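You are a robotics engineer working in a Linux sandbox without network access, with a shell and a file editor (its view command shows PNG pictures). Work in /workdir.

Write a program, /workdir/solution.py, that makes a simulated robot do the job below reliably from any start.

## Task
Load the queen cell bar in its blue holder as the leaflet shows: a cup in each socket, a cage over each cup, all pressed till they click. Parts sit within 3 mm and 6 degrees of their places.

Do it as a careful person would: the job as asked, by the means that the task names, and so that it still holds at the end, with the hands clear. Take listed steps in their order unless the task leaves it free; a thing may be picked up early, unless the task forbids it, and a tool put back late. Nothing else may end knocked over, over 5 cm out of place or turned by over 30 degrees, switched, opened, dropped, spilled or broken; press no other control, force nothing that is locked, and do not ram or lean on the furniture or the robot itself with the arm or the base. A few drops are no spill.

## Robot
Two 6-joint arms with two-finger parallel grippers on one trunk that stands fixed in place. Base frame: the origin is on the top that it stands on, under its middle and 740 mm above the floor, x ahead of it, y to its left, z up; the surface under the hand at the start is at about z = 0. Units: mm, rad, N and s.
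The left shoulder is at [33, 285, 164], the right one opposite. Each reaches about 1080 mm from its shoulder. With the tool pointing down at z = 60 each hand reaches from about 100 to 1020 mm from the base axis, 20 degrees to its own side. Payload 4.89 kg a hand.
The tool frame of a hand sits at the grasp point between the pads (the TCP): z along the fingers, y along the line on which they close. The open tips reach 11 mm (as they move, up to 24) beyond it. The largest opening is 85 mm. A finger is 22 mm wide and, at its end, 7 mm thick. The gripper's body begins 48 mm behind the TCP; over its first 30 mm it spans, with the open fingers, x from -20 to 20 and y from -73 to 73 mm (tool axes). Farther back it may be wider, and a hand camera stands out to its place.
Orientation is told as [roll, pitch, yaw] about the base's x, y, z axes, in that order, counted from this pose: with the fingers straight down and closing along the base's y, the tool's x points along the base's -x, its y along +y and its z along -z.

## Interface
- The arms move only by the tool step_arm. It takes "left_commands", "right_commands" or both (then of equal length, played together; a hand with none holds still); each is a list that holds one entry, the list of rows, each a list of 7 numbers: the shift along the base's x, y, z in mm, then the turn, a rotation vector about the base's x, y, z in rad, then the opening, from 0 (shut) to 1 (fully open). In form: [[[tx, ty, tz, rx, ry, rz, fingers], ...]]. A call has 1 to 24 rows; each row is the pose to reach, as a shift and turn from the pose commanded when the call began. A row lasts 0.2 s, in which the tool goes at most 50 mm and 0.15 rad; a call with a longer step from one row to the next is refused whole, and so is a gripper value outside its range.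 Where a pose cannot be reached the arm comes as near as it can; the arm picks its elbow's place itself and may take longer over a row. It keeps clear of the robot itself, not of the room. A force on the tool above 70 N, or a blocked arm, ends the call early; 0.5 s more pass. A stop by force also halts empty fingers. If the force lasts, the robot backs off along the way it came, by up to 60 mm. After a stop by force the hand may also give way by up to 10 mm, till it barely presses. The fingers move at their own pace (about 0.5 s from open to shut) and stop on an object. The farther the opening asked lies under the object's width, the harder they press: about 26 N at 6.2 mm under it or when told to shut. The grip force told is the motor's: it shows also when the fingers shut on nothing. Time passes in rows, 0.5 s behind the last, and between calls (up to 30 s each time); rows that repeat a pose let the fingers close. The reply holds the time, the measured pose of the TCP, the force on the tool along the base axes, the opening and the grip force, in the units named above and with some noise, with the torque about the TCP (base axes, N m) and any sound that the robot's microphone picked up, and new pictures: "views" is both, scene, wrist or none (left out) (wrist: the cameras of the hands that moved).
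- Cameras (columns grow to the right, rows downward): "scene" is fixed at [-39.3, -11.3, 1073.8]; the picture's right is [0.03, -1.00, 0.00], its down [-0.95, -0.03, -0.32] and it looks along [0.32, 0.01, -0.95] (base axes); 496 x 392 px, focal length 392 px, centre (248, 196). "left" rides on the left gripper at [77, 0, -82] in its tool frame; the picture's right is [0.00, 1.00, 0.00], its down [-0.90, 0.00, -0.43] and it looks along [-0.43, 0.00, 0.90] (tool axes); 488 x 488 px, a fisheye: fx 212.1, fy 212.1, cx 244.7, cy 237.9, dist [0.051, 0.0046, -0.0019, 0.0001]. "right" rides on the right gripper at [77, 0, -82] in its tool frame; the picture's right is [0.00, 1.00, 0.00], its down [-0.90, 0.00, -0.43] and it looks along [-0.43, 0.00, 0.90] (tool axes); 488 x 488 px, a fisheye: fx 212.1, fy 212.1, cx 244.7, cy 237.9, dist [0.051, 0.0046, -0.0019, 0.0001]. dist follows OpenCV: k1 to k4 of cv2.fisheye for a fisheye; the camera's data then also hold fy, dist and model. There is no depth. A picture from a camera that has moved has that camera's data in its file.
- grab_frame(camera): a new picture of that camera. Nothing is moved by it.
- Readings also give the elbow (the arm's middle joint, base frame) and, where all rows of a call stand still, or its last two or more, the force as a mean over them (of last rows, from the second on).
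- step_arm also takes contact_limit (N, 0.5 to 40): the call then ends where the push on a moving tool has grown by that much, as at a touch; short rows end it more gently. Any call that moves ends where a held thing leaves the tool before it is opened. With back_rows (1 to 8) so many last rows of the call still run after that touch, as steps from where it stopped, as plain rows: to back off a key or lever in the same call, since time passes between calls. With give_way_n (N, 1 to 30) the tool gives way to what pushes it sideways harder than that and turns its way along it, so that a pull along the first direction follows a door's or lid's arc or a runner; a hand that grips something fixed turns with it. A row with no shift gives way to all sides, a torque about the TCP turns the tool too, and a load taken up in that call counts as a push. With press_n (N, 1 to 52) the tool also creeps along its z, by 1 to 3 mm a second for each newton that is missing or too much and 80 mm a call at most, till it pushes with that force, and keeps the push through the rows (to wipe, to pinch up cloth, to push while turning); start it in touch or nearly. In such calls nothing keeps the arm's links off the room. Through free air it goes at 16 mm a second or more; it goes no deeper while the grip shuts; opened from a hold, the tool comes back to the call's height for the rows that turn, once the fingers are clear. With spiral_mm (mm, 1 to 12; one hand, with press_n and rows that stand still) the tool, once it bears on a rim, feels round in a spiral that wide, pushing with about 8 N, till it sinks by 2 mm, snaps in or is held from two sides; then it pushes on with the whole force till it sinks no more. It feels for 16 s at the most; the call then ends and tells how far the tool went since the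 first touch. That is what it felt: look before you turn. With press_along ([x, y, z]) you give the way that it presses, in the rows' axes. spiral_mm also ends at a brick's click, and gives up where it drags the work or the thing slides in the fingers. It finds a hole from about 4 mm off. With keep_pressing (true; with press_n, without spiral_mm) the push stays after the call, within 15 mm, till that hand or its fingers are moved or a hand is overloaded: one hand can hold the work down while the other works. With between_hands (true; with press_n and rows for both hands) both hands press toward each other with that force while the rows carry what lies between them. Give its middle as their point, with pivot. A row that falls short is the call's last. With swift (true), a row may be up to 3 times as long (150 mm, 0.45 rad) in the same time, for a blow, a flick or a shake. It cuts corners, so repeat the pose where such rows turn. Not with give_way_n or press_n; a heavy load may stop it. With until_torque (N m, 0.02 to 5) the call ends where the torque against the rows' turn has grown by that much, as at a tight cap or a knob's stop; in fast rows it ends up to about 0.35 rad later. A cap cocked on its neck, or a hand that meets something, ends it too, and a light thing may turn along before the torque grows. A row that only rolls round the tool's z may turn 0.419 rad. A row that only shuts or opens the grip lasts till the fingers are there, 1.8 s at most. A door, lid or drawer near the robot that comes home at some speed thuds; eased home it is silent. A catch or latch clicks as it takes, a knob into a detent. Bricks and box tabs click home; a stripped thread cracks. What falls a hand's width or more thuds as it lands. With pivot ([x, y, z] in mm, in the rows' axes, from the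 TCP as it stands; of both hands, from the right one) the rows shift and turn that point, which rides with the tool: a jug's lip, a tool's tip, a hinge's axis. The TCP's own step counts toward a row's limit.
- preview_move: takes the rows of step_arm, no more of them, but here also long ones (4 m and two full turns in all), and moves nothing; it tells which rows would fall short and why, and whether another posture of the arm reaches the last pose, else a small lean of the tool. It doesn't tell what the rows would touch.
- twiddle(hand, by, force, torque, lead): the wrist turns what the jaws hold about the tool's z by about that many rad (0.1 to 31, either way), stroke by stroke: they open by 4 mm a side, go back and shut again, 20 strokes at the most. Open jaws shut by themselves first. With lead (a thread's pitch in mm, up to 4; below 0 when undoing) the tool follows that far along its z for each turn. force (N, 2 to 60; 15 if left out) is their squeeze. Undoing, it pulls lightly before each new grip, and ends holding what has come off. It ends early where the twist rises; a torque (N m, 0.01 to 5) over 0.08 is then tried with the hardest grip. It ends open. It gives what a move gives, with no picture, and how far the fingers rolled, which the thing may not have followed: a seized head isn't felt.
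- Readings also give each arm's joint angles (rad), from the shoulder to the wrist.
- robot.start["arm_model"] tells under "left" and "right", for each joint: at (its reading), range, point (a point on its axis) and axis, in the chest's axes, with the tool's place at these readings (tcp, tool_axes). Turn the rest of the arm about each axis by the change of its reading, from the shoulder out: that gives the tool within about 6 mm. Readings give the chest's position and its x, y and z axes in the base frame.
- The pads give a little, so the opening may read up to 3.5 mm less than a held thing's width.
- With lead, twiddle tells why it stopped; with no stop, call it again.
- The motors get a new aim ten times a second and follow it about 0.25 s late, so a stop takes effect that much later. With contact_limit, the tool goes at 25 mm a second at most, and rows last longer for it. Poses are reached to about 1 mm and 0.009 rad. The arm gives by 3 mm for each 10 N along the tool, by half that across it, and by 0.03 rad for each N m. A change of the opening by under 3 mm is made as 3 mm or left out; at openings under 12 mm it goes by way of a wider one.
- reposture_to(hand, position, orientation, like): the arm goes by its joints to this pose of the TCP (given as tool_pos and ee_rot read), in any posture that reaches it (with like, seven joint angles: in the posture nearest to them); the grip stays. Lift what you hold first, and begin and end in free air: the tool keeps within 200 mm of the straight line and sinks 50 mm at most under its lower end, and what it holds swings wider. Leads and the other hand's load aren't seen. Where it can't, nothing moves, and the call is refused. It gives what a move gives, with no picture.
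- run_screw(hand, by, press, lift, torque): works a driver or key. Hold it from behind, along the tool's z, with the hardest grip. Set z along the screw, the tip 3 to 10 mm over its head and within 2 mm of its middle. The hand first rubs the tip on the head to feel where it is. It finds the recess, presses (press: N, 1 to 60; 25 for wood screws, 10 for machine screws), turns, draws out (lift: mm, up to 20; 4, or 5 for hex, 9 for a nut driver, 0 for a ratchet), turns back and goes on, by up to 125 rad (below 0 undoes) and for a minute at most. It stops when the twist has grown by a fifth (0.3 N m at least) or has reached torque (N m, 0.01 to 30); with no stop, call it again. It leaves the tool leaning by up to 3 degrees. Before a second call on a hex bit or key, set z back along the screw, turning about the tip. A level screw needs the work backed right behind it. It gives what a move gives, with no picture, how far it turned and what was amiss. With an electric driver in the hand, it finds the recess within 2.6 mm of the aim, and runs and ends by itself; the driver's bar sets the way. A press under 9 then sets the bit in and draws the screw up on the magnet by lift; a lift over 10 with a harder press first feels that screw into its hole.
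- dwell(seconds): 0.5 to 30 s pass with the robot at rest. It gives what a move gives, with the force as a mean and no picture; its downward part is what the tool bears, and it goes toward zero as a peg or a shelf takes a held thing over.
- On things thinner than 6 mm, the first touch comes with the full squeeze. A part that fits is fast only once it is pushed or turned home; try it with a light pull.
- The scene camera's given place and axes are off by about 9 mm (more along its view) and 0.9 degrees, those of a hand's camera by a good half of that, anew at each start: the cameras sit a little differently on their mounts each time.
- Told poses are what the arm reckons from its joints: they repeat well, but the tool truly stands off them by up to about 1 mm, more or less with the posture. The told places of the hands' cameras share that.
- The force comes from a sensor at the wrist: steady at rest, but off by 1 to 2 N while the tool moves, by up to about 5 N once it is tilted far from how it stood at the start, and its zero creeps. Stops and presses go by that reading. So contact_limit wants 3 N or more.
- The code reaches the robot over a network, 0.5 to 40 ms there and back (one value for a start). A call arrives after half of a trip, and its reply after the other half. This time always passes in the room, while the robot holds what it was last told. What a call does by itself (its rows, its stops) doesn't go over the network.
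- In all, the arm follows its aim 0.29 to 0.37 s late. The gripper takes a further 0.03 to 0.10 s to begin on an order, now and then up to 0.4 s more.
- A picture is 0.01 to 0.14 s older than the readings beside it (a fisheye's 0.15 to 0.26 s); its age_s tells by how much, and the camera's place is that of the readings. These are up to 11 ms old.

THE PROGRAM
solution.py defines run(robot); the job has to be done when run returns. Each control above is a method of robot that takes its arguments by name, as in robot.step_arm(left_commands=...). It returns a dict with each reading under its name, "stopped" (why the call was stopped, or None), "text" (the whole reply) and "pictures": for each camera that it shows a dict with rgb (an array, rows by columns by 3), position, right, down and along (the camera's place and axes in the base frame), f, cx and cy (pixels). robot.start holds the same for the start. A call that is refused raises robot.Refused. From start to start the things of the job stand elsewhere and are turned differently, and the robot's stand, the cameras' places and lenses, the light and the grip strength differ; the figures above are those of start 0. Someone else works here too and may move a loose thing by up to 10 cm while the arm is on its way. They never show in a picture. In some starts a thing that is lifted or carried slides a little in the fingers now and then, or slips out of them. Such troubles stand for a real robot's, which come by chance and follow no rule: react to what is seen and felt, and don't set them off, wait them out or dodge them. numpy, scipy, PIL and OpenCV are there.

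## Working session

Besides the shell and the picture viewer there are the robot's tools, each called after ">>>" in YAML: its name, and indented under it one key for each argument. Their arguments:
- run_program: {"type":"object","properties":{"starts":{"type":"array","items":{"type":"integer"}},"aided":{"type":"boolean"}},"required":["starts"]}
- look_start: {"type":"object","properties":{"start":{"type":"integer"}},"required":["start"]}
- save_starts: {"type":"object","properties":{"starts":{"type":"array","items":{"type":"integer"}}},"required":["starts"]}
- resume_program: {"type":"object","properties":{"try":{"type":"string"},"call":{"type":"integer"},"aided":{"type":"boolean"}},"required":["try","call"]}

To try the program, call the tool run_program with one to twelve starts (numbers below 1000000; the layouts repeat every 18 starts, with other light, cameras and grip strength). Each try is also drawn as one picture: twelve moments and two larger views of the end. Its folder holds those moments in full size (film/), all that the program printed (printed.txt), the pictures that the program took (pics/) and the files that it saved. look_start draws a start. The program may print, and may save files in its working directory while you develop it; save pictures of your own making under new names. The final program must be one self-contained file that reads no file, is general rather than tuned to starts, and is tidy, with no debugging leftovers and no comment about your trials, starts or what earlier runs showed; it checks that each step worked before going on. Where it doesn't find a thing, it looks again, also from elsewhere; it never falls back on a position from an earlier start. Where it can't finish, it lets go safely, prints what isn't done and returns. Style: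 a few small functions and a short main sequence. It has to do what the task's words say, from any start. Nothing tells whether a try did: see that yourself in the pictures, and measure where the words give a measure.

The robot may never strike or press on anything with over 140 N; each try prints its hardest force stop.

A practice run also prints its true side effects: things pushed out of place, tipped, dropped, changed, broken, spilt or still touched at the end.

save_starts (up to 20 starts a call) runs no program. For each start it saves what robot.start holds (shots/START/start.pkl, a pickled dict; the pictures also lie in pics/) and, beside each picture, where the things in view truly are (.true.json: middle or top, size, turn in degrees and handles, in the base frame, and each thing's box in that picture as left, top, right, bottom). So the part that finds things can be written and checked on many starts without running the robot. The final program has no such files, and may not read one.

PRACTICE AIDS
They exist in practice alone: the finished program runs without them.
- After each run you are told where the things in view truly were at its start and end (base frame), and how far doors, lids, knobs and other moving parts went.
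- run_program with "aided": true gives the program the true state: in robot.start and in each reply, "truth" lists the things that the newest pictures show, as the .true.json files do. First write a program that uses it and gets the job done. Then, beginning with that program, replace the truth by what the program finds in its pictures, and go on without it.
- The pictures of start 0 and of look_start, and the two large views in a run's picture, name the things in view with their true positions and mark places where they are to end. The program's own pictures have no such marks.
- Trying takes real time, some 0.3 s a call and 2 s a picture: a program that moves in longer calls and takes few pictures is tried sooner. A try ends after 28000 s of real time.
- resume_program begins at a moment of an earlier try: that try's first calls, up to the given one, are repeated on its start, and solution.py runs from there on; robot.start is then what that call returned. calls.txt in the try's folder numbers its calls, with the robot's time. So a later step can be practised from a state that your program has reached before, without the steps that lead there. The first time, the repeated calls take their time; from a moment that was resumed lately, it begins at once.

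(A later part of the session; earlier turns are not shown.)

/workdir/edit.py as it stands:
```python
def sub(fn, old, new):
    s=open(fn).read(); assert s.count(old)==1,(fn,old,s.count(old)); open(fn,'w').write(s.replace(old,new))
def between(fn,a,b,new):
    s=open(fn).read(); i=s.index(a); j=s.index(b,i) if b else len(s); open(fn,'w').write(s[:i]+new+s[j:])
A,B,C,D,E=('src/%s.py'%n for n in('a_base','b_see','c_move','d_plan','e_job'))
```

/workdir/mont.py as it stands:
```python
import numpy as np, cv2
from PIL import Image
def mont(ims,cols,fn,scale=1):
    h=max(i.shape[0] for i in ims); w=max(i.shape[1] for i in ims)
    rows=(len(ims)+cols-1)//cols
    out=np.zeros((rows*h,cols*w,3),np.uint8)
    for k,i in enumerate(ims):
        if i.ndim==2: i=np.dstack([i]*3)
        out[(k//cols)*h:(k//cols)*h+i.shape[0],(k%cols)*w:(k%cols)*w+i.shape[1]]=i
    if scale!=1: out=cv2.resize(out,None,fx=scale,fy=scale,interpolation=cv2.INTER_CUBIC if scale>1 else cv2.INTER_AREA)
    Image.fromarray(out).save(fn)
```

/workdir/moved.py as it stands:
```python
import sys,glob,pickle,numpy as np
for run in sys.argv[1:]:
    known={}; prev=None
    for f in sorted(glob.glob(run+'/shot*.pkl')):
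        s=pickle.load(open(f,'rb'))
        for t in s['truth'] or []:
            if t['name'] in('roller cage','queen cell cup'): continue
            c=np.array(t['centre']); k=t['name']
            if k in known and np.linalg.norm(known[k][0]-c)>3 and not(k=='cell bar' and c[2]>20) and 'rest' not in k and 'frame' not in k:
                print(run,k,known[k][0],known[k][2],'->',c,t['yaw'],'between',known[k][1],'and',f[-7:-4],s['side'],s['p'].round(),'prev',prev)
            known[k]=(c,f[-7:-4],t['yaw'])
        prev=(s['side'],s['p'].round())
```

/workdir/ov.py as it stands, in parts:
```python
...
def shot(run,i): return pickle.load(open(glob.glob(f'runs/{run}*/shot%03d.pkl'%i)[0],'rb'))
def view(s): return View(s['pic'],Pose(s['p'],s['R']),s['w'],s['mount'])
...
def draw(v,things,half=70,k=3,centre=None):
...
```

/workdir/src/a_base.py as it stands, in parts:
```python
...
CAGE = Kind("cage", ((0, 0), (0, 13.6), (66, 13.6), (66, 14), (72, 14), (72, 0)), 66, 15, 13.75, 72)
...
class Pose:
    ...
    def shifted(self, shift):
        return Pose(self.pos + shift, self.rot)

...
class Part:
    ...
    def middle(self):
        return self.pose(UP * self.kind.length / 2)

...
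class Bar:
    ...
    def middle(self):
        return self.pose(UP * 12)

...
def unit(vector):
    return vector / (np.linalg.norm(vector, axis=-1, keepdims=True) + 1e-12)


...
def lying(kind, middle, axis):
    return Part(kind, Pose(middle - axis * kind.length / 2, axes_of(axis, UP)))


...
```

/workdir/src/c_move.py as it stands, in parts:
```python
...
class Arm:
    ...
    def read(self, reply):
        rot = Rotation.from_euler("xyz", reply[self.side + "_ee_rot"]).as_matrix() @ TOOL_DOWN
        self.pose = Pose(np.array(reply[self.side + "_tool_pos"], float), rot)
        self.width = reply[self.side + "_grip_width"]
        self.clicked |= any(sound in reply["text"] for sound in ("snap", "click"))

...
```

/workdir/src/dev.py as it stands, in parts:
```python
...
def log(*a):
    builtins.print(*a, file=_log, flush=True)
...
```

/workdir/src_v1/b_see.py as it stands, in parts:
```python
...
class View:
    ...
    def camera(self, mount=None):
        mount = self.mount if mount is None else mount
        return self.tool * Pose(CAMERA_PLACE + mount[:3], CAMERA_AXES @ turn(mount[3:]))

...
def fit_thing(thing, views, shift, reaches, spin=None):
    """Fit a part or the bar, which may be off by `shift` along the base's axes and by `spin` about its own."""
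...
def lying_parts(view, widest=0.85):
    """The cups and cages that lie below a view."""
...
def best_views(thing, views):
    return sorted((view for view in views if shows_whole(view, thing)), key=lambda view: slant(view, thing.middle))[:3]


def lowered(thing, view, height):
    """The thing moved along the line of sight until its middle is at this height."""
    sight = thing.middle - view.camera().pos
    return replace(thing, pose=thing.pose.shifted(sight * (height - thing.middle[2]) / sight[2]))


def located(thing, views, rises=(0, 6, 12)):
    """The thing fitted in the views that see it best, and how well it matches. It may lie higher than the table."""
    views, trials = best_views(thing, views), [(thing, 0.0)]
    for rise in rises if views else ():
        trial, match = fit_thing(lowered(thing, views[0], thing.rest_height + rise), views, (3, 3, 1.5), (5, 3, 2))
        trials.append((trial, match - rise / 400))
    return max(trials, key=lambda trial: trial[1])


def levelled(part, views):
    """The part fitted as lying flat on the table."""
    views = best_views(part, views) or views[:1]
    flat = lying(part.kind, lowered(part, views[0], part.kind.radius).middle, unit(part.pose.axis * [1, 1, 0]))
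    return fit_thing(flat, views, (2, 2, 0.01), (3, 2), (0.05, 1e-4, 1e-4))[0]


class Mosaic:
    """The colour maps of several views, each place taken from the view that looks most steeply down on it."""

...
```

>>> run_program:
  starts: [19,20,23,24,25,29]
  aided: true

```text
start 19: the program ran to its end; ended at 932 s after 487 calls; force stops 0; side effects: none; picture: runs/018_start19/film.png
truly, at the start (base frame, mm): cell bar middle [120.0, 53.0, 12.0], turned 107.0 degrees; queen cell cup middle [324.0, 454.0, 9.0], turned -94.0 degrees; roller cage middle [470.0, -42.0, 14.0], turned 164.0 degrees; queen cell cup middle [237.0, 199.0, 9.0], turned -54.0 degrees; roller cage middle [144.0, -104.0, 14.0], turned 87.0 degrees; queen cell cup middle [334.0, 403.0, 9.0], turned 27.0 degrees; roller cage middle [414.0, -121.0, 14.0], turned -81.0 degrees; queen cell cup middle [260.0, 110.0, 9.0], turned 4.0 degrees; roller cage middle [335.0, -327.0, 14.0], turned 7.0 degrees; queen cell cup middle [320.0, 31.0, 21.0], turned 93.0 degrees; roller cage middle [389.0, -288.0, 24.0], turned 66.0 degrees; cell bar leaflet middle [586.0, -23.0, 133.0], turned -96.0 degrees; cup rack middle [340.0, 305.0, 10.0], turned -90.0 degrees; cage rack middle [371.0, -228.0, 11.0], turned -83.0 degrees
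truly, at the end (base frame, mm): cell bar middle [340.0, 40.0, 34.0], turned 90.0 degrees; queen cell cup middle [340.0, 40.0, 55.0], turned 77.0 degrees; roller cage middle [341.0, 130.0, 73.0], turned 32.0 degrees; queen cell cup middle [340.0, -5.0, 55.0], turned 158.0 degrees; roller cage middle [340.0, -5.0, 73.0], turned 49.0 degrees; queen cell cup middle [341.0, 130.0, 55.0], turned 73.0 degrees; roller cage middle [340.0, -50.0, 73.0], turned 175.0 degrees; queen cell cup middle [340.0, 85.0, 55.0], turned -146.0 degrees; roller cage middle [340.0, 85.0, 73.0], turned 38.0 degrees; queen cell cup middle [340.0, -50.0, 55.0], turned -99.0 degrees; roller cage middle [340.0, 40.0, 73.0], turned 51.0 degrees; frame bottom bar middle [370.0, 625.0, 25.0], turned -90.0 degrees; frame top bar middle [310.0, 625.0, 30.0], turned -90.0 degrees; bar rest middle [340.0, 625.0, 10.0], turned -90.0 degrees; cup rack middle [340.0, 305.0, 10.0], turned -90.0 degrees; cage rack middle [371.0, -228.0, 11.0], turned -83.0 degrees
The cell bar is loaded.

start 20: the program ran to its end; ended at 942 s after 588 calls; force stops 0; side effects: none; picture: runs/018_start20/film.png
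truly, at the start (base frame, mm): cell bar middle [242.0, 42.0, 12.0], turned -90.0 degrees; queen cell cup middle [260.0, 365.0, 9.0], turned -110.0 degrees; roller cage middle [136.0, 82.0, 14.0], turned -52.0 degrees; queen cell cup middle [333.0, 421.0, 9.0], turned -136.0 degrees; roller cage middle [373.0, 113.0, 26.0], turned 177.0 degrees; queen cell cup middle [169.0, 216.0, 9.0], turned -32.0 degrees; roller cage middle [176.0, -98.0, 14.0], turned -102.0 degrees; queen cell cup middle [420.0, 130.0, 9.0], turned -62.0 degrees; roller cage middle [469.0, -306.0, 14.0], turned -102.0 degrees; queen cell cup middle [255.0, 208.0, 9.0], turned 110.0 degrees; roller cage middle [312.0, -179.0, 14.0], turned -62.0 degrees; cell bar leaflet middle [582.0, 40.0, 133.0], turned -87.0 degrees; cage rack middle [396.0, -209.0, 11.0], turned -86.0 degrees; cup rack middle [367.0, 325.0, 10.0], turned -93.0 degrees
truly, at the end (base frame, mm): cell bar middle [340.0, 39.0, 34.0], turned -90.0 degrees; queen cell cup middle [340.0, 84.0, 55.0], turned -158.0 degrees; roller cage middle [341.0, 129.0, 73.0], turned 49.0 degrees; queen cell cup middle [341.0, 129.0, 55.0], turned -154.0 degrees; roller cage middle [340.0, 84.0, 73.0], turned 71.0 degrees; queen cell cup middle [340.0, -6.0, 55.0], turned 38.0 degrees; roller cage middle [340.0, -6.0, 73.0], turned 101.0 degrees; queen cell cup middle [340.0, -51.0, 55.0], turned 77.0 degrees; roller cage middle [340.0, 39.0, 73.0], turned 98.0 degrees; queen cell cup middle [340.0, 39.0, 55.0], turned 90.0 degrees; roller cage middle [340.0, -51.0, 73.0], turned 59.0 degrees; frame bottom bar middle [370.0, 625.0, 25.0], turned -90.0 degrees; frame top bar middle [310.0, 625.0, 30.0], turned -90.0 degrees; cup rack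 middle [367.0, 324.0, 10.0], turned -93.0 degrees; bar rest middle [340.0, 625.0, 10.0], turned -90.0 degrees; cage rack middle [396.0, -209.0, 11.0], turned -86.0 degrees
Trying again: on a closer look there is no room for the fingers
Trying again: on a closer look there is no room for the fingers
Trying again: the left arm did not get there: out of reach
The cell bar is loaded.

start 23: the program ran to its end; ended at 1188 s after 688 calls; force stops 0; side effects: none; picture: runs/018_start23/film.png
truly, at the start (base frame, mm): cell bar middle [136.0, 42.0, 12.0], turned -94.0 degrees; queen cell cup middle [252.0, 269.0, 9.0], turned 62.0 degrees; roller cage middle [459.0, -99.0, 14.0], turned -121.0 degrees; queen cell cup middle [223.0, 353.0, 9.0], turned 63.0 degrees; roller cage middle [228.0, -250.0, 14.0], turned -107.0 degrees; queen cell cup middle [467.0, 244.0, 9.0], turned -150.0 degrees; roller cage middle [465.0, -273.0, 14.0], turned 23.0 degrees; queen cell cup middle [185.0, 252.0, 9.0], turned -55.0 degrees; roller cage middle [233.0, -305.0, 14.0], turned -162.0 degrees; queen cell cup middle [302.0, 13.0, 21.0], turned 95.0 degrees; roller cage middle [459.0, -212.0, 14.0], turned -180.0 degrees; cell bar leaflet middle [599.0, 40.0, 133.0], turned -90.0 degrees; cage rack middle [330.0, -224.0, 11.0], turned -91.0 degrees; cup rack middle [340.0, 305.0, 10.0], turned -90.0 degrees
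truly, at the end (base frame, mm): cell bar middle [332.0, -26.0, 30.0], turned -166.0 degrees; queen cell cup middle [370.0, 5.0, 31.0], turned 11.0 degrees; roller cage middle [473.0, 99.0, 14.0], turned -30.0 degrees; queen cell cup middle [108.0, -173.0, 9.0], turned 22.0 degrees; roller cage middle [354.0, -50.0, 52.0], turned 76.0 degrees; queen cell cup middle [283.0, -16.0, 31.0], turned 14.0 degrees; roller cage middle [126.0, -339.0, 14.0], turned -151.0 degrees; queen cell cup middle [327.0, -6.0, 31.0], turned 153.0 degrees; roller cage middle [312.0, 46.0, 26.0], turned -79.0 degrees; queen cell cup middle [239.0, -27.0, 31.0], turned 14.0 degrees; roller cage middle [459.0, -212.0, 14.0], turned -180.0 degrees; frame bottom bar middle [370.0, 625.0, 25.0], turned -90.0 degrees; frame top bar middle [310.0, 625.0, 30.0], turned -90.0 degrees; bar rest middle [340.0, 625.0, 10.0], turned -90.0 degrees; cup rack middle [340.0, 305.0, 10.0], turned -90.0 degrees; cage rack middle [346.0, -214.0, 11.0], turned -82.0 degrees
Trying again: on a closer look there is no room for the fingers
Trying again: it would not go in
Trying again: a cage is not where it was
Trying again: the right arm did not get there: stopped in row 14 (right hand): the arm was blocked (upper arm on something outside); the commanded pose is now the measured one
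Trying again: the right arm did not get there: stopped in row 13 (right hand): the arm was blocked (upper arm on something outside); the commanded pose is now the measured one
Trying again: the cage did not click home
Trying again: it would not go in
Trying again: a cage is not where it was
Trying again: the cage did not click home
Trying again: the cage did not click home
Not done: cage 2, cage 3, cage 4, cage 5

start 24: the program ran to its end; ended at 1024 s after 552 calls; force stops 0; side effects: none; picture: runs/018_start24/film.png
truly, at the start (base frame, mm): cell bar middle [135.0, -11.0, 12.0], turned 72.0 degrees; queen cell cup middle [409.0, 34.0, 9.0], turned -164.0 degrees; roller cage middle [449.0, 65.0, 14.0], turned -80.0 degrees; queen cell cup middle [391.0, 409.0, 9.0], turned 29.0 degrees; roller cage middle [196.0, -224.0, 14.0], turned -117.0 degrees; queen cell cup middle [156.0, 180.0, 9.0], turned -126.0 degrees; roller cage middle [490.0, -205.0, 14.0], turned 6.0 degrees; queen cell cup middle [435.0, 205.0, 9.0], turned 47.0 degrees; roller cage middle [290.0, 57.0, 26.0], turned 149.0 degrees; queen cell cup middle [417.0, 103.0, 9.0], turned -5.0 degrees; roller cage middle [192.0, 10.0, 14.0], turned 138.0 degrees; cell bar leaflet middle [602.0, 8.0, 133.0], turned -91.0 degrees; cage rack middle [401.0, -274.0, 11.0], turned -62.0 degrees; cup rack middle [340.0, 305.0, 10.0], turned -90.0 degrees
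truly, at the end (base frame, mm): cell bar middle [340.0, 40.0, 34.0], turned 90.0 degrees; queen cell cup middle [340.0, 130.0, 55.0], turned 49.0 degrees; roller cage middle [340.0, 85.0, 73.0], turned 50.0 degrees; queen cell cup middle [340.0, -5.0, 55.0], turned 159.0 degrees; roller cage middle [340.0, 40.0, 73.0], turned 100.0 degrees; queen cell cup middle [340.0, -50.0, 55.0], turned -71.0 degrees; roller cage middle [340.0, 130.0, 73.0], turned -97.0 degrees; queen cell cup middle [340.0, 40.0, 55.0], turned 58.0 degrees; roller cage middle [340.0, -50.0, 73.0], turned 66.0 degrees; queen cell cup middle [340.0, 85.0, 55.0], turned -95.0 degrees; roller cage middle [340.0, -5.0, 73.0], turned -60.0 degrees; frame top bar middle [310.0, 625.0, 30.0], turned -90.0 degrees; cup rack middle [340.0, 305.0, 10.0], turned -90.0 degrees; cage rack middle [401.0, -274.0, 11.0], turned -62.0 degrees
Trying again: on a closer look there is no room for the fingers
Trying again: the thing slipped out of the fingers
The cell bar is loaded.

start 25: the program ran to its end; ended at 1012 s after 544 calls; force stops 0; side effects: none; picture: runs/018_start25/film.png
truly, at the start (base frame, mm): cell bar middle [109.0, 166.0, 12.0], turned -104.0 degrees; queen cell cup middle [286.0, 463.0, 9.0], turned 151.0 degrees; roller cage middle [211.0, 201.0, 14.0], turned 56.0 degrees; queen cell cup middle [208.0, 452.0, 9.0], turned 134.0 degrees; roller cage middle [380.0, 40.0, 14.0], turned 152.0 degrees; queen cell cup middle [457.0, 371.0, 9.0], turned -95.0 degrees; roller cage middle [438.0, -68.0, 14.0], turned -7.0 degrees; queen cell cup middle [292.0, 106.0, 21.0], turned -40.0 degrees; roller cage middle [419.0, -308.0, 14.0], turned 153.0 degrees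; queen cell cup middle [404.0, 152.0, 9.0], turned 109.0 degrees; roller cage middle [143.0, -143.0, 14.0], turned 39.0 degrees; cell bar leaflet middle [558.0, 32.0, 133.0], turned -90.0 degrees; cup rack middle [351.0, 336.0, 10.0], turned -124.0 degrees; cage rack middle [353.0, -216.0, 11.0], turned -61.0 degrees
truly, at the end (base frame, mm): cell bar middle [290.0, 90.0, 34.0], turned 90.0 degrees; roller cage middle [290.0, 0.0, 73.0], turned -59.0 degrees; roller cage middle [290.0, 90.0, 73.0], turned 52.0 degrees; roller cage middle [290.0, 180.0, 73.0], turned 86.0 degrees; queen cell cup middle [290.0, 0.0, 55.0], turned 73.0 degrees; roller cage middle [290.0, 45.0, 73.0], turned 60.0 degrees; roller cage middle [290.0, 135.0, 73.0], turned -141.0 degrees; cup rack middle [351.0, 336.0, 10.0], turned -124.0 degrees; frame bottom bar middle [320.0, 675.0, 25.0], turned -90.0 degrees; frame top bar middle [260.0, 675.0, 30.0], turned -90.0 degrees; bar rest middle [290.0, 675.0, 10.0], turned -90.0 degrees; cage rack middle [353.0, -216.0, 11.0], turned -61.0 degrees
Trying again: a cage is not where it was
Trying again: the fingers did not close on the thing
The cell bar is loaded.

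start 29: the program ran to its end; ended at 945 s after 492 calls; force stops 0; side effects: none; picture: runs/018_start29/film.png
truly, at the start (base frame, mm): cell bar middle [151.0, -53.0, 12.0], turned -90.0 degrees; queen cell cup middle [226.0, 387.0, 9.0], turned -87.0 degrees; roller cage middle [346.0, 43.0, 26.0], turned -15.0 degrees; queen cell cup middle [427.0, 224.0, 9.0], turned -105.0 degrees; roller cage middle [268.0, -103.0, 17.0], turned 54.0 degrees; queen cell cup middle [464.0, 283.0, 9.0], turned 177.0 degrees; roller cage middle [418.0, -52.0, 14.0], turned -129.0 degrees; queen cell cup middle [248.0, 220.0, 9.0], turned -60.0 degrees; roller cage middle [246.0, 40.0, 14.0], turned -4.0 degrees; queen cell cup middle [464.0, 213.0, 9.0], turned -105.0 degrees; roller cage middle [395.0, -330.0, 14.0], turned -11.0 degrees; cell bar leaflet middle [594.0, 52.0, 133.0], turned -90.0 degrees; cup rack middle [340.0, 305.0, 10.0], turned -90.0 degrees; cage rack middle [317.0, -212.0, 11.0], turned -97.0 degrees
truly, at the end (base frame, mm): cell bar middle [340.0, 40.0, 34.0], turned -90.0 degrees; roller cage middle [340.0, 40.0, 73.0], turned 69.0 degrees; roller cage middle [340.0, -50.0, 73.0], turned 119.0 degrees; roller cage middle [340.0, 130.0, 73.0], turned 53.0 degrees; queen cell cup middle [340.0, -50.0, 55.0], turned 124.0 degrees; roller cage middle [340.0, -5.0, 73.0], turned 62.0 degrees; roller cage middle [340.0, 85.0, 73.0], turned 70.0 degrees; frame bottom bar middle [370.0, 625.0, 25.0], turned -90.0 degrees; frame top bar middle [310.0, 625.0, 30.0], turned -90.0 degrees; bar rest middle [340.0, 625.0, 10.0], turned -90.0 degrees; cup rack middle [340.0, 305.0, 10.0], turned -90.0 degrees; cage rack middle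 [317.0, -212.0, 11.0], turned -97.0 degrees
Trying again: the thing slipped out of the fingers
The cell bar is loaded.
```

```bash
cd /workdir; cat > lg.sh <<'E'
#!/bin/sh
# short form of a run's log
grep -v "shot\|   part\|contact_limit\|at grasp\|gripped\|press_n': [123]" runs/$1/log.txt | sed 's/; the commanded pose.*//; s/  */ /g' | cut -c1-${2:-170}
E
./lg.sh 018_start23 220 | awk '/DONE cup 5/{f=1} f' | head -48; python moved.py runs/018_*
```

```text
DONE cup 5
move right 10.6 [ 465.88 -272.36 13.75] tool [ 0.39 0.17 -0.91] [-0.83 -0.36 -0.42] to [339.79 -49.92 37.01] [-0.16 -0.89 -0.42] 41.5
move right 10.6 [ 466.29 -272.47 13.75] tool [ 0.39 0.17 -0.91] [-0.83 -0.36 -0.42] to [339.79 -49.92 37.01] [-0.16 -0.89 -0.42] 41.5
 down [-0.05 0.51 -0.32]
 top [-0.17 -0.24 0.85] False
 top [ 0.14 0.08 -0.25] True
DONE cage 1
move right 7.6 [ 232.81 -306.71 13.75] tool [ 0.16 -0.5 -0.85] [-0.26 0.81 -0.53] to [339.79 -4.92 37.01] [-0.15 -0.84 -0.53] 41.5
 #394 preview right hand would fall short: row 15 (row 15: the arm would meet the other arm; short by 47.0 mm and 0.0 rad; no clear posture reaches the last pose fr
move right 5.8 [ 231.05 -299.46 13.75] tool [ 0.13 -0.4 -0.91] [-0.28 0.86 -0.42] to [339.79 -4.92 37.01] [ 0.69 -0.58 -0.42] 35.5
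 down [0.54 0.62 7.92]
 #408 t591 {'press_n': 9, 'spiral_mm': 5, 'press_along': [0, 0, -1]} [327.6, 4.2, 88.9] F [-2.1, -1.1, 0.8] w 26.2 ["right hand out of reach, approached as far as the arm can: row 3 (row 3: the arm would meet the robot's
 down [ 0.91 -1.48 6.05]
 #410 t607 {'press_n': 9, 'spiral_mm': 5, 'press_along': [0, 0, -1]} [325.9, 5.7, 88.9] F [-1.7, -3.6, 1.2] w 26.2 ['the right tool went since the first touch: [-1.4, 1.2, 0.2]', 'stopped in row 3 (right hand): it sank a
 down [-0.2 0.3 5.78]
SETBACK it would not go in
 #414 t619 {} [227.5, -290.0, 51.0] F [-1.5, -1.2, 3.8] w 27.0 ['heard: pop']
 #418 preview right hand would fall short: row 22 (row 22: the arm would meet the other arm; short by 48.0 mm and 0.0 rad; no clear posture reaches the last pose fr
move right 5.3 [ 231.05 -299.46 13.75] tool [ 0.13 -0.4 -0.91] [ 0.28 -0.86 0.42] to [339.79 -4.92 37.01] [ 0.69 -0.58 -0.42] 35.5
SETBACK a cage is not where it was
 #429 t641 {} [452.6, -290.9, 218.0] F [0.2, -0.9, -0.4] w 85.1 ['the right upper arm leant on something, up to 78 N', 'stopped in row 14 (right hand): the arm was blocked (upper arm on something outside)
SETBACK the right arm did not get there: stopped in row 14 (right hand): the arm was blocked (upper arm on something outside)
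 #430 t646 {} [485.2, -327.5, 217.9] F [-0.3, 0.5, -0.3] w 85.1 ['the right upper arm leant on something, up to 21 N']
 #431 t647 {} [486.5, -330.2, 217.9] F [-0.3, -0.6, -0.2] w 85.1 ['the right upper arm leant on something, up to 27 N']
 #432 t648 {} [486.4, -330.1, 217.9] F [0.0, -0.5, -0.3] w 85.1 ['the right upper arm leant on something, up to 24 N']
 #434 t650 {} [309.9, -330.1, 217.9] F [0.5, 0.4, 0.0] w 85.1 ['the right upper arm leant on something, up to 23 N']
 #443 t660 {} [484.7, -409.5, 330.8] F [-0.6, 0.3, 1.2] w 85.1 ['the right upper arm leant on something, up to 101 N', 'heard: pop', 'stopped in row 13 (right hand): the arm was blocked (upper arm on something outside)
SETBACK the right arm did not get there: stopped in row 13 (right hand): the arm was blocked (upper arm on something outside)
 #444 t662 {} [487.1, -330.4, 218.5] F [0.6, 0.0, 0.8] w 85.1 ['the right upper arm leant on something, up to 43 N']
surveyed 9 bar [339.79 40.07 22. ] leaflet [500. 40. 0.] [(array([340., 304.]), 20), (array([ 344., -214.]), 10), (array([338., 614.]), 45), (array([ 555., -575.]), 45)]
move left 9.0 [ 236.17 -205.83 13.75] tool [-0.41 0.09 -0.91] [ 0.89 -0.19 -0.42] to [339.79 -4.92 37.01] [-0.45 -0.78 -0.42] 41.5
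 #470 preview left hand would fall short: row 9, 10, 11, 12, 13 (row 9: the arm would meet the other arm; short by 46.0 mm and 0.401 rad; another posture of the arm
move left 10.0 [ 235.88 -205.11 13.75] tool [-0.52 0.11 -0.85] [ 0.83 -0.18 -0.53] to [339.79 -4.92 37.01] [ 0.15 -0.84 -0.53] 41.5
 down [-0.27 0.1 -2.39]
 top [ 0.29 -0.51 -3.74] False
SETBACK the cage did not click home
surveyed 9 bar [339.79 40.07 22. ] leaflet [502. 40. 0.] [(array([340., 304.]), 20), (array([ 346., -216.]), 10), (array([340., 581.]), 45), (array([ 592., -576.]), 45)]
move right 8.9 [ 268.37 -270.56 13.75] tool [ 0.01 -0.64 -0.77] [-0.01 0.77 -0.64] to [339.79 -4.92 37.01] [-0.38 -0.66 -0.64] 35.5
move right 10.2 [ 266.3 -273.36 13.75] tool [-0.01 -0.64 -0.77] [ 0.01 0.77 -0.64] to [339.79 -4.92 37.01] [-0.38 -0.66 -0.64] 35.5
 down [-0.43 -0.05 39.79]
 #543 t872 {'press_n': 9, 'spiral_mm': 5, 'press_along': [0, 0, -1]} [344.0, 11.0, 129.7] F [1.3, 0.4, 6.0] w 26.2 ['the right tool went since the first touch: [-3.7, 3.1, -0.1]']
 down [-3.64 2.76 39.76]
 #545 t891 {'press_n': 9, 'spiral_mm': 5, 'press_along': [0, 0, -1]} [345.7, 16.6, 130.2] F [-0.3, -1.4, 5.2] w 26.2 ['the right tool went since the first touch: [1.7, 5.1, 0.6]']
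 down [-1.18 7.61 40.88]
SETBACK it would not go in
move right 9.9 [ 266.3 -273.36 13.75] tool [-0.01 -0.64 -0.77] [ 0.01 0.77 -0.64] to [339.79 -4.92 37.01] [-0.38 -0.66 -0.64] 35.5
SETBACK a cage is not where it was
surveyed 9 bar [339.79 40.07 22. ] leaflet [502. 42. 0.] [(array([340., 306.]), 20), (array([ 346., -212.]), 10), (array([340., 611.]), 45)]
runs/018_start23 cage rack [ 330. -224.   11.] -91.0 -> [ 332. -221.   11.] -91.0 between 041 and 042 right [ 182. -248.   67.] prev ('right', array([ 253., -375.,   66.]))
runs/018_start23 cage rack [ 332. -221.   11.] -91.0 -> [ 345. -214.   11.] -83.0 between 043 and 044 right [ 486. -330.  218.] prev ('right', array([ 260., -234.,   66.]))
```

View /workdir/runs/018_start23/film.png

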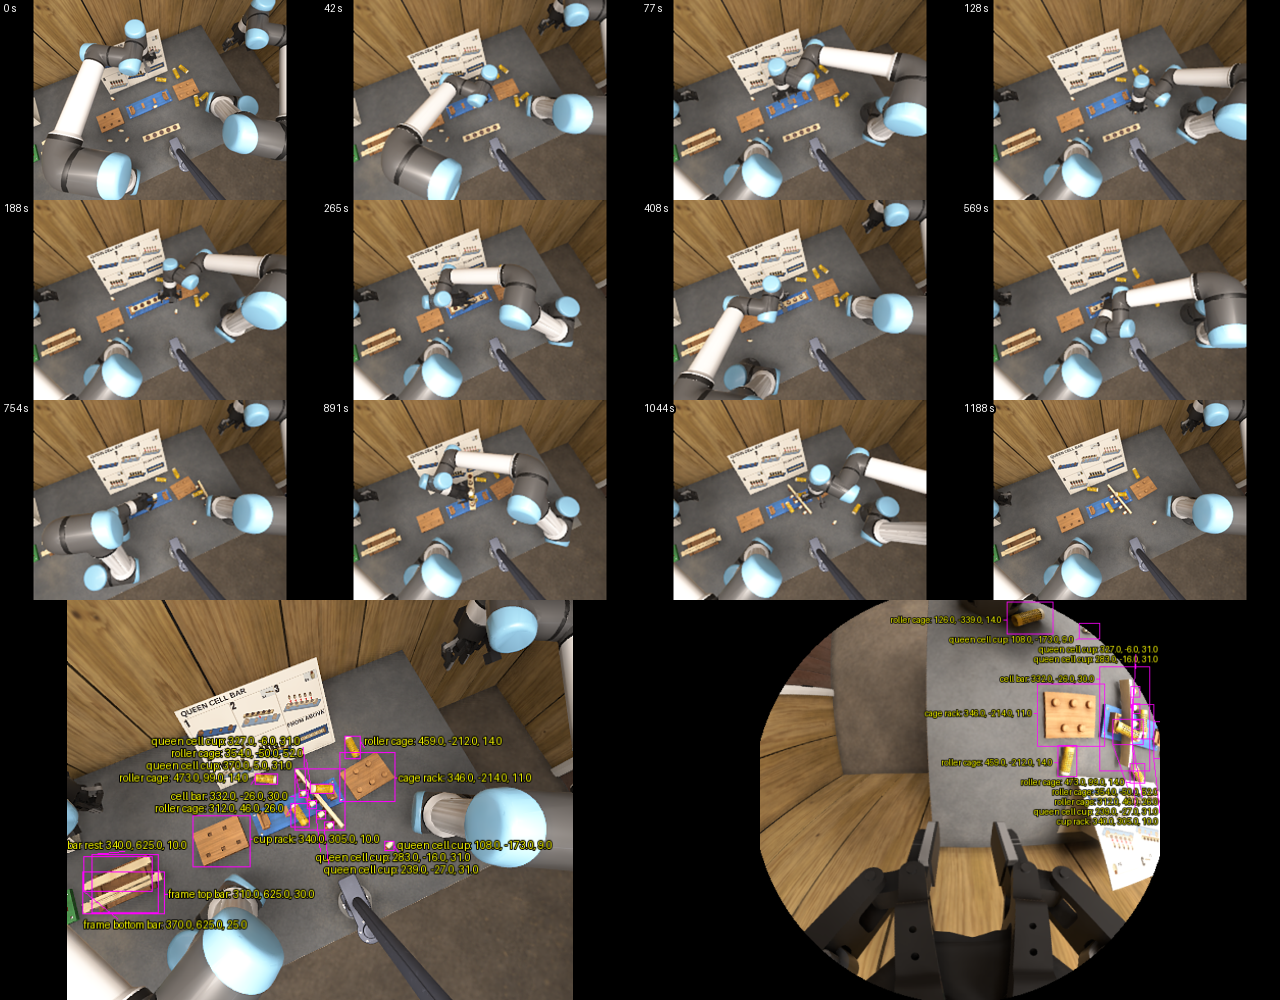

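```bash
cd /workdir && grep -E "#(40[5-9]|41[0-4]) " runs/018_start23/log.txt | sed 's/  */ /g' | cut -c1-520; awk '/DONE cage 1/{f=1} f' runs/018_start23/log.txt | grep "part\|shot\|gripped" | head -9; cat > t_pair.py <<'E'
import sys; args=sys.argv[1:]; sys.argv=['x']
exec(open('ov.py').read().split("if __name__")[0])
run=args[0]; S=[shot(run,int(i)) for i in args[1:]]; V=[view(s) for s in S]
print([(t['name'][-4:],t['centre'],t['yaw']) for t in S[0]['truth'] if t['name'] in('roller cage','queen cell cup')])
P=[p for v in V for p in lying_parts(v)]
for p in P:
    q,m=located(p,V); print(p.kind.name,p.middle,p.pose.axis,'->',q.middle,q.pose.axis,round(m,2))
mont([s['pic']['rgb'] for s in S],2,'v/a.png',1.5)
E
python t_pair.py 018_start23 41 42
```

```text
 #407 t578 {'contact_limit': 7} [327.8, 6.4, 91.0] F [-2.2, -2.1, 2.3] w 27.0 ["stopped in row 24 (right hand): the force on the tool changed by as much as was asked; the commanded pose now lies on the row's line, as far along as the tool got"]
 #408 t591 {'press_n': 9, 'spiral_mm': 5, 'press_along': [0, 0, -1]} [327.6, 4.2, 88.9] F [-2.1, -1.1, 0.8] w 26.2 ["right hand out of reach, approached as far as the arm can: row 3 (row 3: the arm would meet the robot's body; short by 0.0 mm and 0.0 rad)", 'the right tool went since the first touch: [-0.2, -2.3, -1.8]', 'heard: snap', 'stopped in row 3 (right hand): it sank and bears again, or is held from two sides; the commanded pose is now the measured one']
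 #409 t592 {'contact_limit': 7} [327.5, 4.5, 88.9] F [-2.0, -1.6, 1.6] w 27.0 ["stopped in row 4 (right hand): the force on the tool changed by as much as was asked; the commanded pose now lies on the row's line, as far along as the tool got"]
 #410 t607 {'press_n': 9, 'spiral_mm': 5, 'press_along': [0, 0, -1]} [325.9, 5.7, 88.9] F [-1.7, -3.6, 1.2] w 26.2 ['the right tool went since the first touch: [-1.4, 1.2, 0.2]', 'stopped in row 3 (right hand): it sank and bears again, or is held from two sides; the commanded pose is now the measured one']
 #411 t608 {'contact_limit': 7} [326.2, 5.7, 88.7] F [-1.0, -2.4, 0.7] w 26.2 ["stopped in row 4 (right hand): the force on the tool changed by as much as was asked; the commanded pose now lies on the row's line, as far along as the tool got"]
 #414 t619 {} [227.5, -290.0, 51.0] F [-1.5, -1.2, 3.8] w 27.0 ['heard: pop']
  shot 40 right [ 303.1 -313.4   67. ] cpu 39
  shot 41 right [ 253.1 -375.    65.9] cpu 39
   part cage [ 226.4  -248.88   14.08] [ 0.95 -0.31  0.04] 0.79
   part cage [ 231.22 -299.97   15.08] [-0.31  0.95 -0.  ] 0.72
  gripped 27.0
  shot 42 right [ 181.5 -248.3   67.1] cpu 41
  shot 43 right [ 260.  -233.6   66.3] cpu 41
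   part cage [ 236.06 -204.31   13.43] [ 0.97 -0.24  0.06] 0.88
   part cage [ 258.94 -281.93   12.57] [-0.23  0.97  0.04] 0.81
[(' cup', [340.0, 85.0, 55.0], 20.0), ('cage', [459.0, -99.0, 14.0], -121.0), (' cup', [340.0, 130.0, 55.0], 26.0), ('cage', [228.0, -250.0, 14.0], -107.0), (' cup', [340.0, -5.0, 55.0], 81.0), ('cage', [340.0, -50.0, 73.0], 80.0), (' cup', [340.0, 40.0, 55.0], -179.0), ('cage', [233.0, -305.0, 14.0], -162.0), (' cup', [340.0, -50.0, 55.0], 76.0), ('cage', [459.0, -212.0, 14.0], -180.0)]
cage [ 231.28 -300.09   15.24] [-0.31  0.95 -0.01] -> [ 231.38 -300.55   15.58] [-0.31  0.95  0.01] 0.58
```

View /workdir/v/a.png

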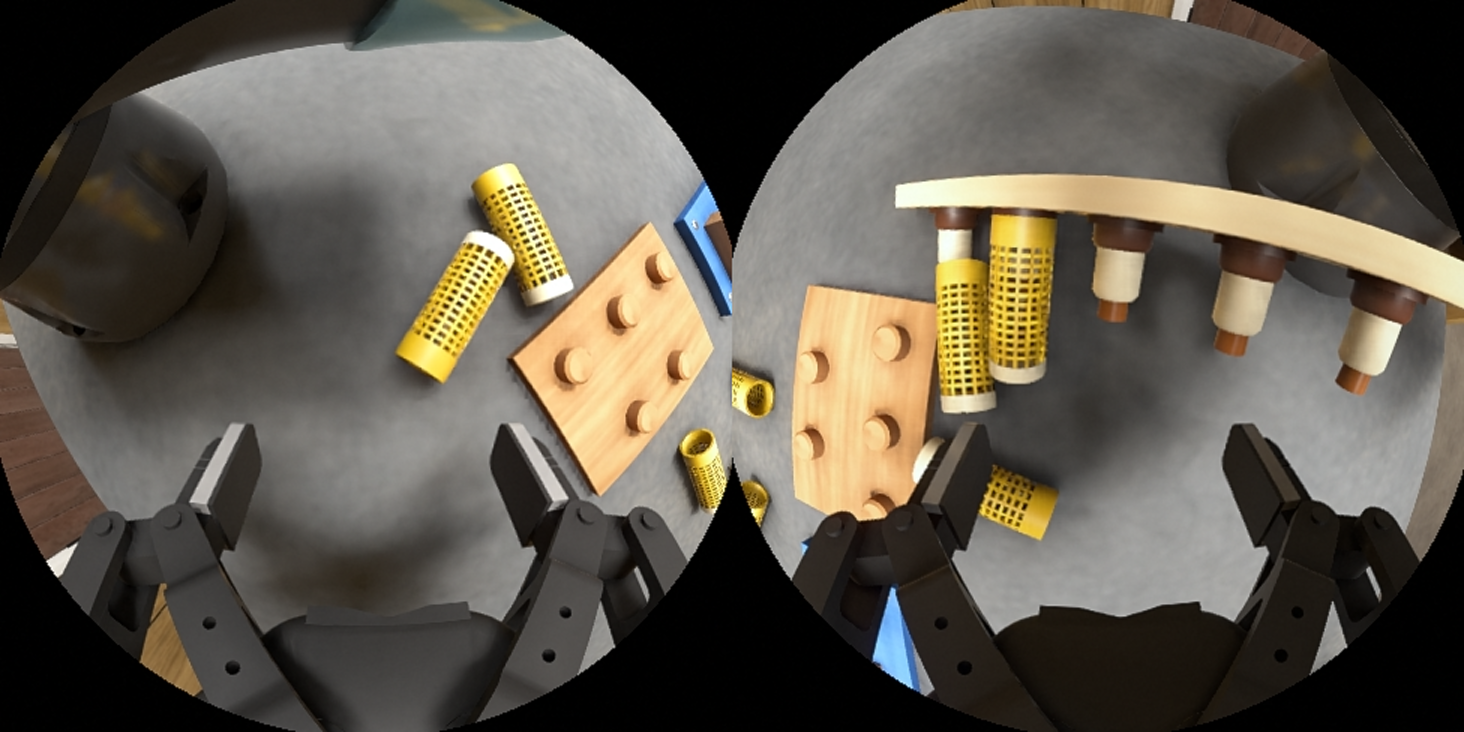

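```bash
cd /workdir
python - <<'E'
exec(open('edit.py').read())
between(B,'def located(','def levelled(','''def located(thing, views, rises=(0, 6, 12)):
    """The thing fitted in the views that see it best, and how well it matches.

    It may lie higher than the table, and the steps of a part's outline may have been mistaken for each other.
    """
    def best_fit(guesses, known):
        fits = [fit_thing(guess, views, (3, 3, 1.5), (5, 3, 2)) for guess in guesses]
        return max([known] + fits, key=lambda found: found[1] - found[0].middle[2] / 400)

    views = best_views(thing, views)
    if not views:
        return thing, 0.0
    thing, match = best_fit([lowered(thing, views[0], thing.rest_height + rise) for rise in rises], (thing, 0.0))
    slides = (-6.5, 6.5) if isinstance(thing, Part) else ()
    return best_fit([replace(thing, pose=thing.pose.shifted(thing.pose.axis * slide)) for slide in slides], (thing, match))


''')
E
python t_pair.py 018_start23 40 41; for r in 20 24 25 29; do echo == $r; ./lg.sh 018_start$r 200 | grep -B4 -A1 SETBACK | grep -v "^--"; done
```

```text
[(' cup', [340.0, 85.0, 55.0], 20.0), ('cage', [459.0, -99.0, 14.0], -121.0), (' cup', [340.0, 130.0, 55.0], 26.0), ('cage', [228.0, -250.0, 14.0], -107.0), (' cup', [340.0, -5.0, 55.0], 81.0), ('cage', [340.0, -50.0, 73.0], 80.0), (' cup', [340.0, 40.0, 55.0], -179.0), ('cage', [233.0, -305.0, 14.0], -162.0), (' cup', [340.0, -50.0, 55.0], 76.0), ('cage', [459.0, -212.0, 14.0], -180.0)]
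cage [ 232.06 -306.79   11.44] [-0.31  0.95  0.01] -> [ 231.23 -300.01   15.17] [-0.31  0.95 -0.  ] 0.72
cage [ 224.78 -247.8    10.54] [ 0.96 -0.29 -0.02] -> [ 226.4  -248.88   14.08] [ 0.95 -0.31  0.04] 0.79
cage [ 231.28 -300.09   15.24] [-0.31  0.95 -0.01] -> [ 231.29 -300.14   15.53] [-0.31  0.95 -0.01] 0.73
== 20
 #132 preview right hand would fall short: row 2, 3, 4, 5, 6, 7 (row 2: the arm would meet the other arm; short by 12.0 mm and 0.14 rad; another posture of the arm 
 #133 preview right hand would fall short: row 2, 3, 4, 5, 6, 7 (row 2: the arm would meet the other arm; short by 12.0 mm and 0.14 rad; another posture of the arm 
 #134 preview right hand would fall short: row 2, 3 (row 2: the arm would meet the other arm; short by 9.0 mm and 0.105 rad; another posture of the arm reaches the 
 #135 preview right hand would fall short: row 2, 3 (row 2: the arm would meet the other arm; short by 9.0 mm and 0.105 rad; another posture of the arm reaches the 
SETBACK on a closer look there is no room for the fingers
 #139 preview left hand would fall short: row 8 (row 8: the arm would meet the robot's body; short by 32.0 mm and 0.0 rad; another posture of the arm reaches the la
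 #166 preview left hand would fall short: row 10 (row 10: the arm would meet the robot's body; short by 11.0 mm and 0.0 rad; another posture of the arm reaches the 
 #167 preview left hand would fall short: row 10 (row 10: the arm would meet the robot's body; short by 11.0 mm and 0.0 rad; another posture of the arm reaches the 
 #168 preview left hand would fall short: row 10 (row 10: the arm would meet the robot's body; short by 11.0 mm and 0.0 rad; another posture of the arm reaches the 
 #169 preview left hand would fall short: row 10 (row 10: the arm would meet the robot's body; short by 11.0 mm and 0.0 rad; another posture of the arm reaches the 
SETBACK on a closer look there is no room for the fingers
move right 8.4 [419.34 130.71 8.5 ] tool [-0.2 0.37 -0.91] [ 0.43 -0.8 -0.42] to [339.41 -50.11 38.02] [-0.16 -0.89 -0.42] 31.0
 top [ 0.12 0.47 -0.35] True
DONE cage 1
move left 11.5 [ 175.55 -100.23 13.75] tool [-0.14 -0.63 -0.77] [ 0.17 0.75 -0.64] to [339.52 -5.11 37.01] [ 0.13 -0.75 -0.64] 41.5
 #431 t647 {} [201.7, -161.1, 107.0] F [0.2, 1.6, -0.2] w 85.2 ['left hand out of reach, approached as far as the arm can: row 3 (row 3: the arm would meet the other arm; short by 10.0 mm and 0.0 rad)
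SETBACK the left arm did not get there: out of reach
move left 11.5 [ 175.55 -100.23 13.75] tool [-0.14 -0.63 -0.77] [ 0.17 0.75 -0.64] to [339.52 -5.11 37.01] [ 0.13 -0.75 -0.64] 41.5
== 24
 #341 preview left hand would fall short: row 3, 4, 5, 6, 7, 8, 9, 10, 11 (row 3: the arm would meet the other arm; short by 11.0 mm and 0.297 rad; another posture 
 #342 preview left hand would fall short: row 3, 4, 5, 6, 7, 8, 9, 10, 11 (row 3: the arm would meet the other arm; short by 11.0 mm and 0.297 rad; another posture 
 #343 preview left hand would fall short: row 2, 3 (row 2: the arm would meet the other arm; short by 4.0 mm and 0.07 rad; another posture of the arm reaches the la
 #344 preview left hand would fall short: row 2, 3 (row 2: the arm would meet the other arm; short by 4.0 mm and 0.07 rad; another posture of the arm reaches the la
SETBACK on a closer look there is no room for the fingers
move left 11.5 [193. 8.84 13.75] tool [-0.3 -0.57 -0.77] [ 0.36 0.68 -0.64] to [339.69 -4.88 37.01] [-0.59 -0.49 -0.64] 41.5
 #475 preview left hand would fall short: row 6, 7, 8, 9 (row 6: the arm would meet the other arm; short by 12.0 mm and 0.384 rad; another posture of the arm reache
 #476 preview left hand would fall short: row 6, 7, 8, 9, 10 (row 6: the arm would meet the other arm; short by 12.0 mm and 0.384 rad; another posture of the arm re
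move left 11.4 [ 248.27 -186.14 13.75] tool [-0.64 0. -0.77] [ 0.77 -0. -0.64] to [339.8 130.12 36.98] [-0.59 -0.49 -0.64] 41.5
 #492 t899 {} [275.2, -186.5, 150.0] F [0.3, -2.4, -0.7] w 19.2 ['stopped in row 5 (left hand): the held thing left the tool
SETBACK the thing slipped out of the fingers
surveyed 1 bar [339.73 40.11 22. ] leaflet [504. 10. 0.] [(array([340., 304.]), 20), (array([ 402., -274.]), 10), (array([351., 586.]), 45), (array([ 585., -576.]), 45)]
== 25
 top [-0.02 0.71 0.66] False
 top [ 0.28 0.21 -0.44] True
DONE cage 3
move right 10.6 [ 143.84 -141.52 13.75] tool [-0.52 -0.42 -0.74] [-0.58 -0.47 0.67] to [ 295. -344. 14.75] [-0. -0.67 -0.74] 41.5
SETBACK a cage is not where it was
surveyed 2 bar [289.86 90.15 22. ] leaflet [462. 32. 0.] [(array([352., 336.]), 20), (array([ 354., -216.]), 10), (array([ 584., -558.]), 10), (array([292.18, 597.09]), 45)]
 top [ 0.24 0.14 -0.54] True
DONE cage 4
move right 10.0 [437.57 -69.93 13.75] tool [ 0. 0. -1.] [-0.99 0.12 -0. ] to [433. 8.82 14.75] [ 0. 0. -1.] 85
move right 10.0 [437.78 -69.64 13.75] tool [-0. -0. -1.] [-0.99 0.12 0. ] to [ 478. -366.18 14.75] [ 0. 0. -1.] 85
SETBACK the fingers did not close on the thing
move right 9.1 [437.78 -69.64 13.75] tool [ 0.37 -0.05 -0.93] [-0.92 0.11 -0.37] to [ 491.18 -353. 14.75] [ 0.19 0.32 -0.93] 85
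== 29
surveyed 10 bar [152. -54. 0.] leaflet [496. 52. 0.] [(array([340., 304.]), 20), (array([ 318., -212.]), 10), (array([340., 610.]), 45), (array([ 547., -575.]), 45)]
move right 11.0 [347.78 43.31 26.7 ] tool [-0. 0. -1.] [-0.26 -0.97 -0. ] to [ 491.18 -233. 14.75] [ 0. 0. -1.] 85
move right 10.1 [347.67 42.82 24.47] tool [ 0.31 -0.08 -0.95] [-0.91 0.26 -0.32] to [491.18 73. 14.75] [ 0.32 0.19 -0.93] 34.5
 #70 t126 {} [388.0, 49.3, 104.9] F [0.1, 0.4, -0.8] w 19.5 ['heard: thud', 'stopped in row 7 (right hand): the held thing left the tool
SETBACK the thing slipped out of the fingers
surveyed 10 bar [150. -54. 0.] leaflet [496. 52. 0.] [(array([342., 304.]), 20), (array([ 316., -214.]), 10), (array([345., 586.]), 45), (array([ 588., -576.]), 45)]
```

```bash
cd /workdir && grep -B6 "SETBACK the fingers did" runs/018_start25/log.txt | sed 's/  */ /g' | cut -c1-150 | tail -5; grep -B5 "SETBACK a cage is not" runs/018_start25/log.txt | sed 's/  */ /g'| cut -c1-150; cat > t_fit.py <<'E'
import sys; sys.argv=['x']
exec(open('ov.py').read().split("if __name__")[0])
V=[view(shot('018_start23',i)) for i in (40,41)]
p=lying(CAGE,np.array([233,-305.5,13.75]),unit(np.array([-.31,.95,0])))
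q,m=fit_thing(p,V,(3,3,1.5),(5,3,2)); print(q.middle,m)
for r in ((3,2),(2,2)):
    a,m=fit_thing(p,V,(3,3,1.5),r); print(r,a.middle,m)
ims=[draw(v,[p,q],half=62,k=5) for v in V]
for v in V:
    n=int(750/np.linalg.norm(v.camera().pos-p.middle))|1; v.rgb=cv2.morphologyEx(v.rgb,cv2.MORPH_CLOSE,np.ones((n,n)))
mont(ims+[draw(V[0],[p],half=62,k=5)],3,'v/a.png')
E
python t_fit.py
```

```text
move right 10.0 [437.78 -69.64 13.75] tool [-0. -0. -1.] [-0.99 0.12 0. ] to [ 478. -366.18 14.75] [ 0. 0. -1.] 85
 #484 t893 {'contact_limit': 5} [432.1, -68.6, 21.8] F [0.1, 0.3, -1.0] w 85.2 []
 at grasp [ 0.05 -1.24 -0.69]
 gripped 74.0
SETBACK the fingers did not close on the thing
DONE cage 3
move right 10.6 [ 143.84 -141.52 13.75] tool [-0.52 -0.42 -0.74] [-0.58 -0.47 0.67] to [ 295. -344. 14.75] [-0. -0.67 -0.74] 41.5
 shot 46 right [164.1 -73.2 66.4] cpu 53
 shot 47 right [ 214.6 -134.4 67. ] cpu 53
 part cage [ 85.07 -73.3 14.37] [ 0.78 -0.63 0.02] 0.9
SETBACK a cage is not where it was
[ 233.24 -306.14   14.79] 0.6723549488054608
(3, 2) [ 233.16 -305.92   14.78] 0.6825938566552902
(2, 2) [ 233.1  -305.71   14.79] 0.6791808873720137
```

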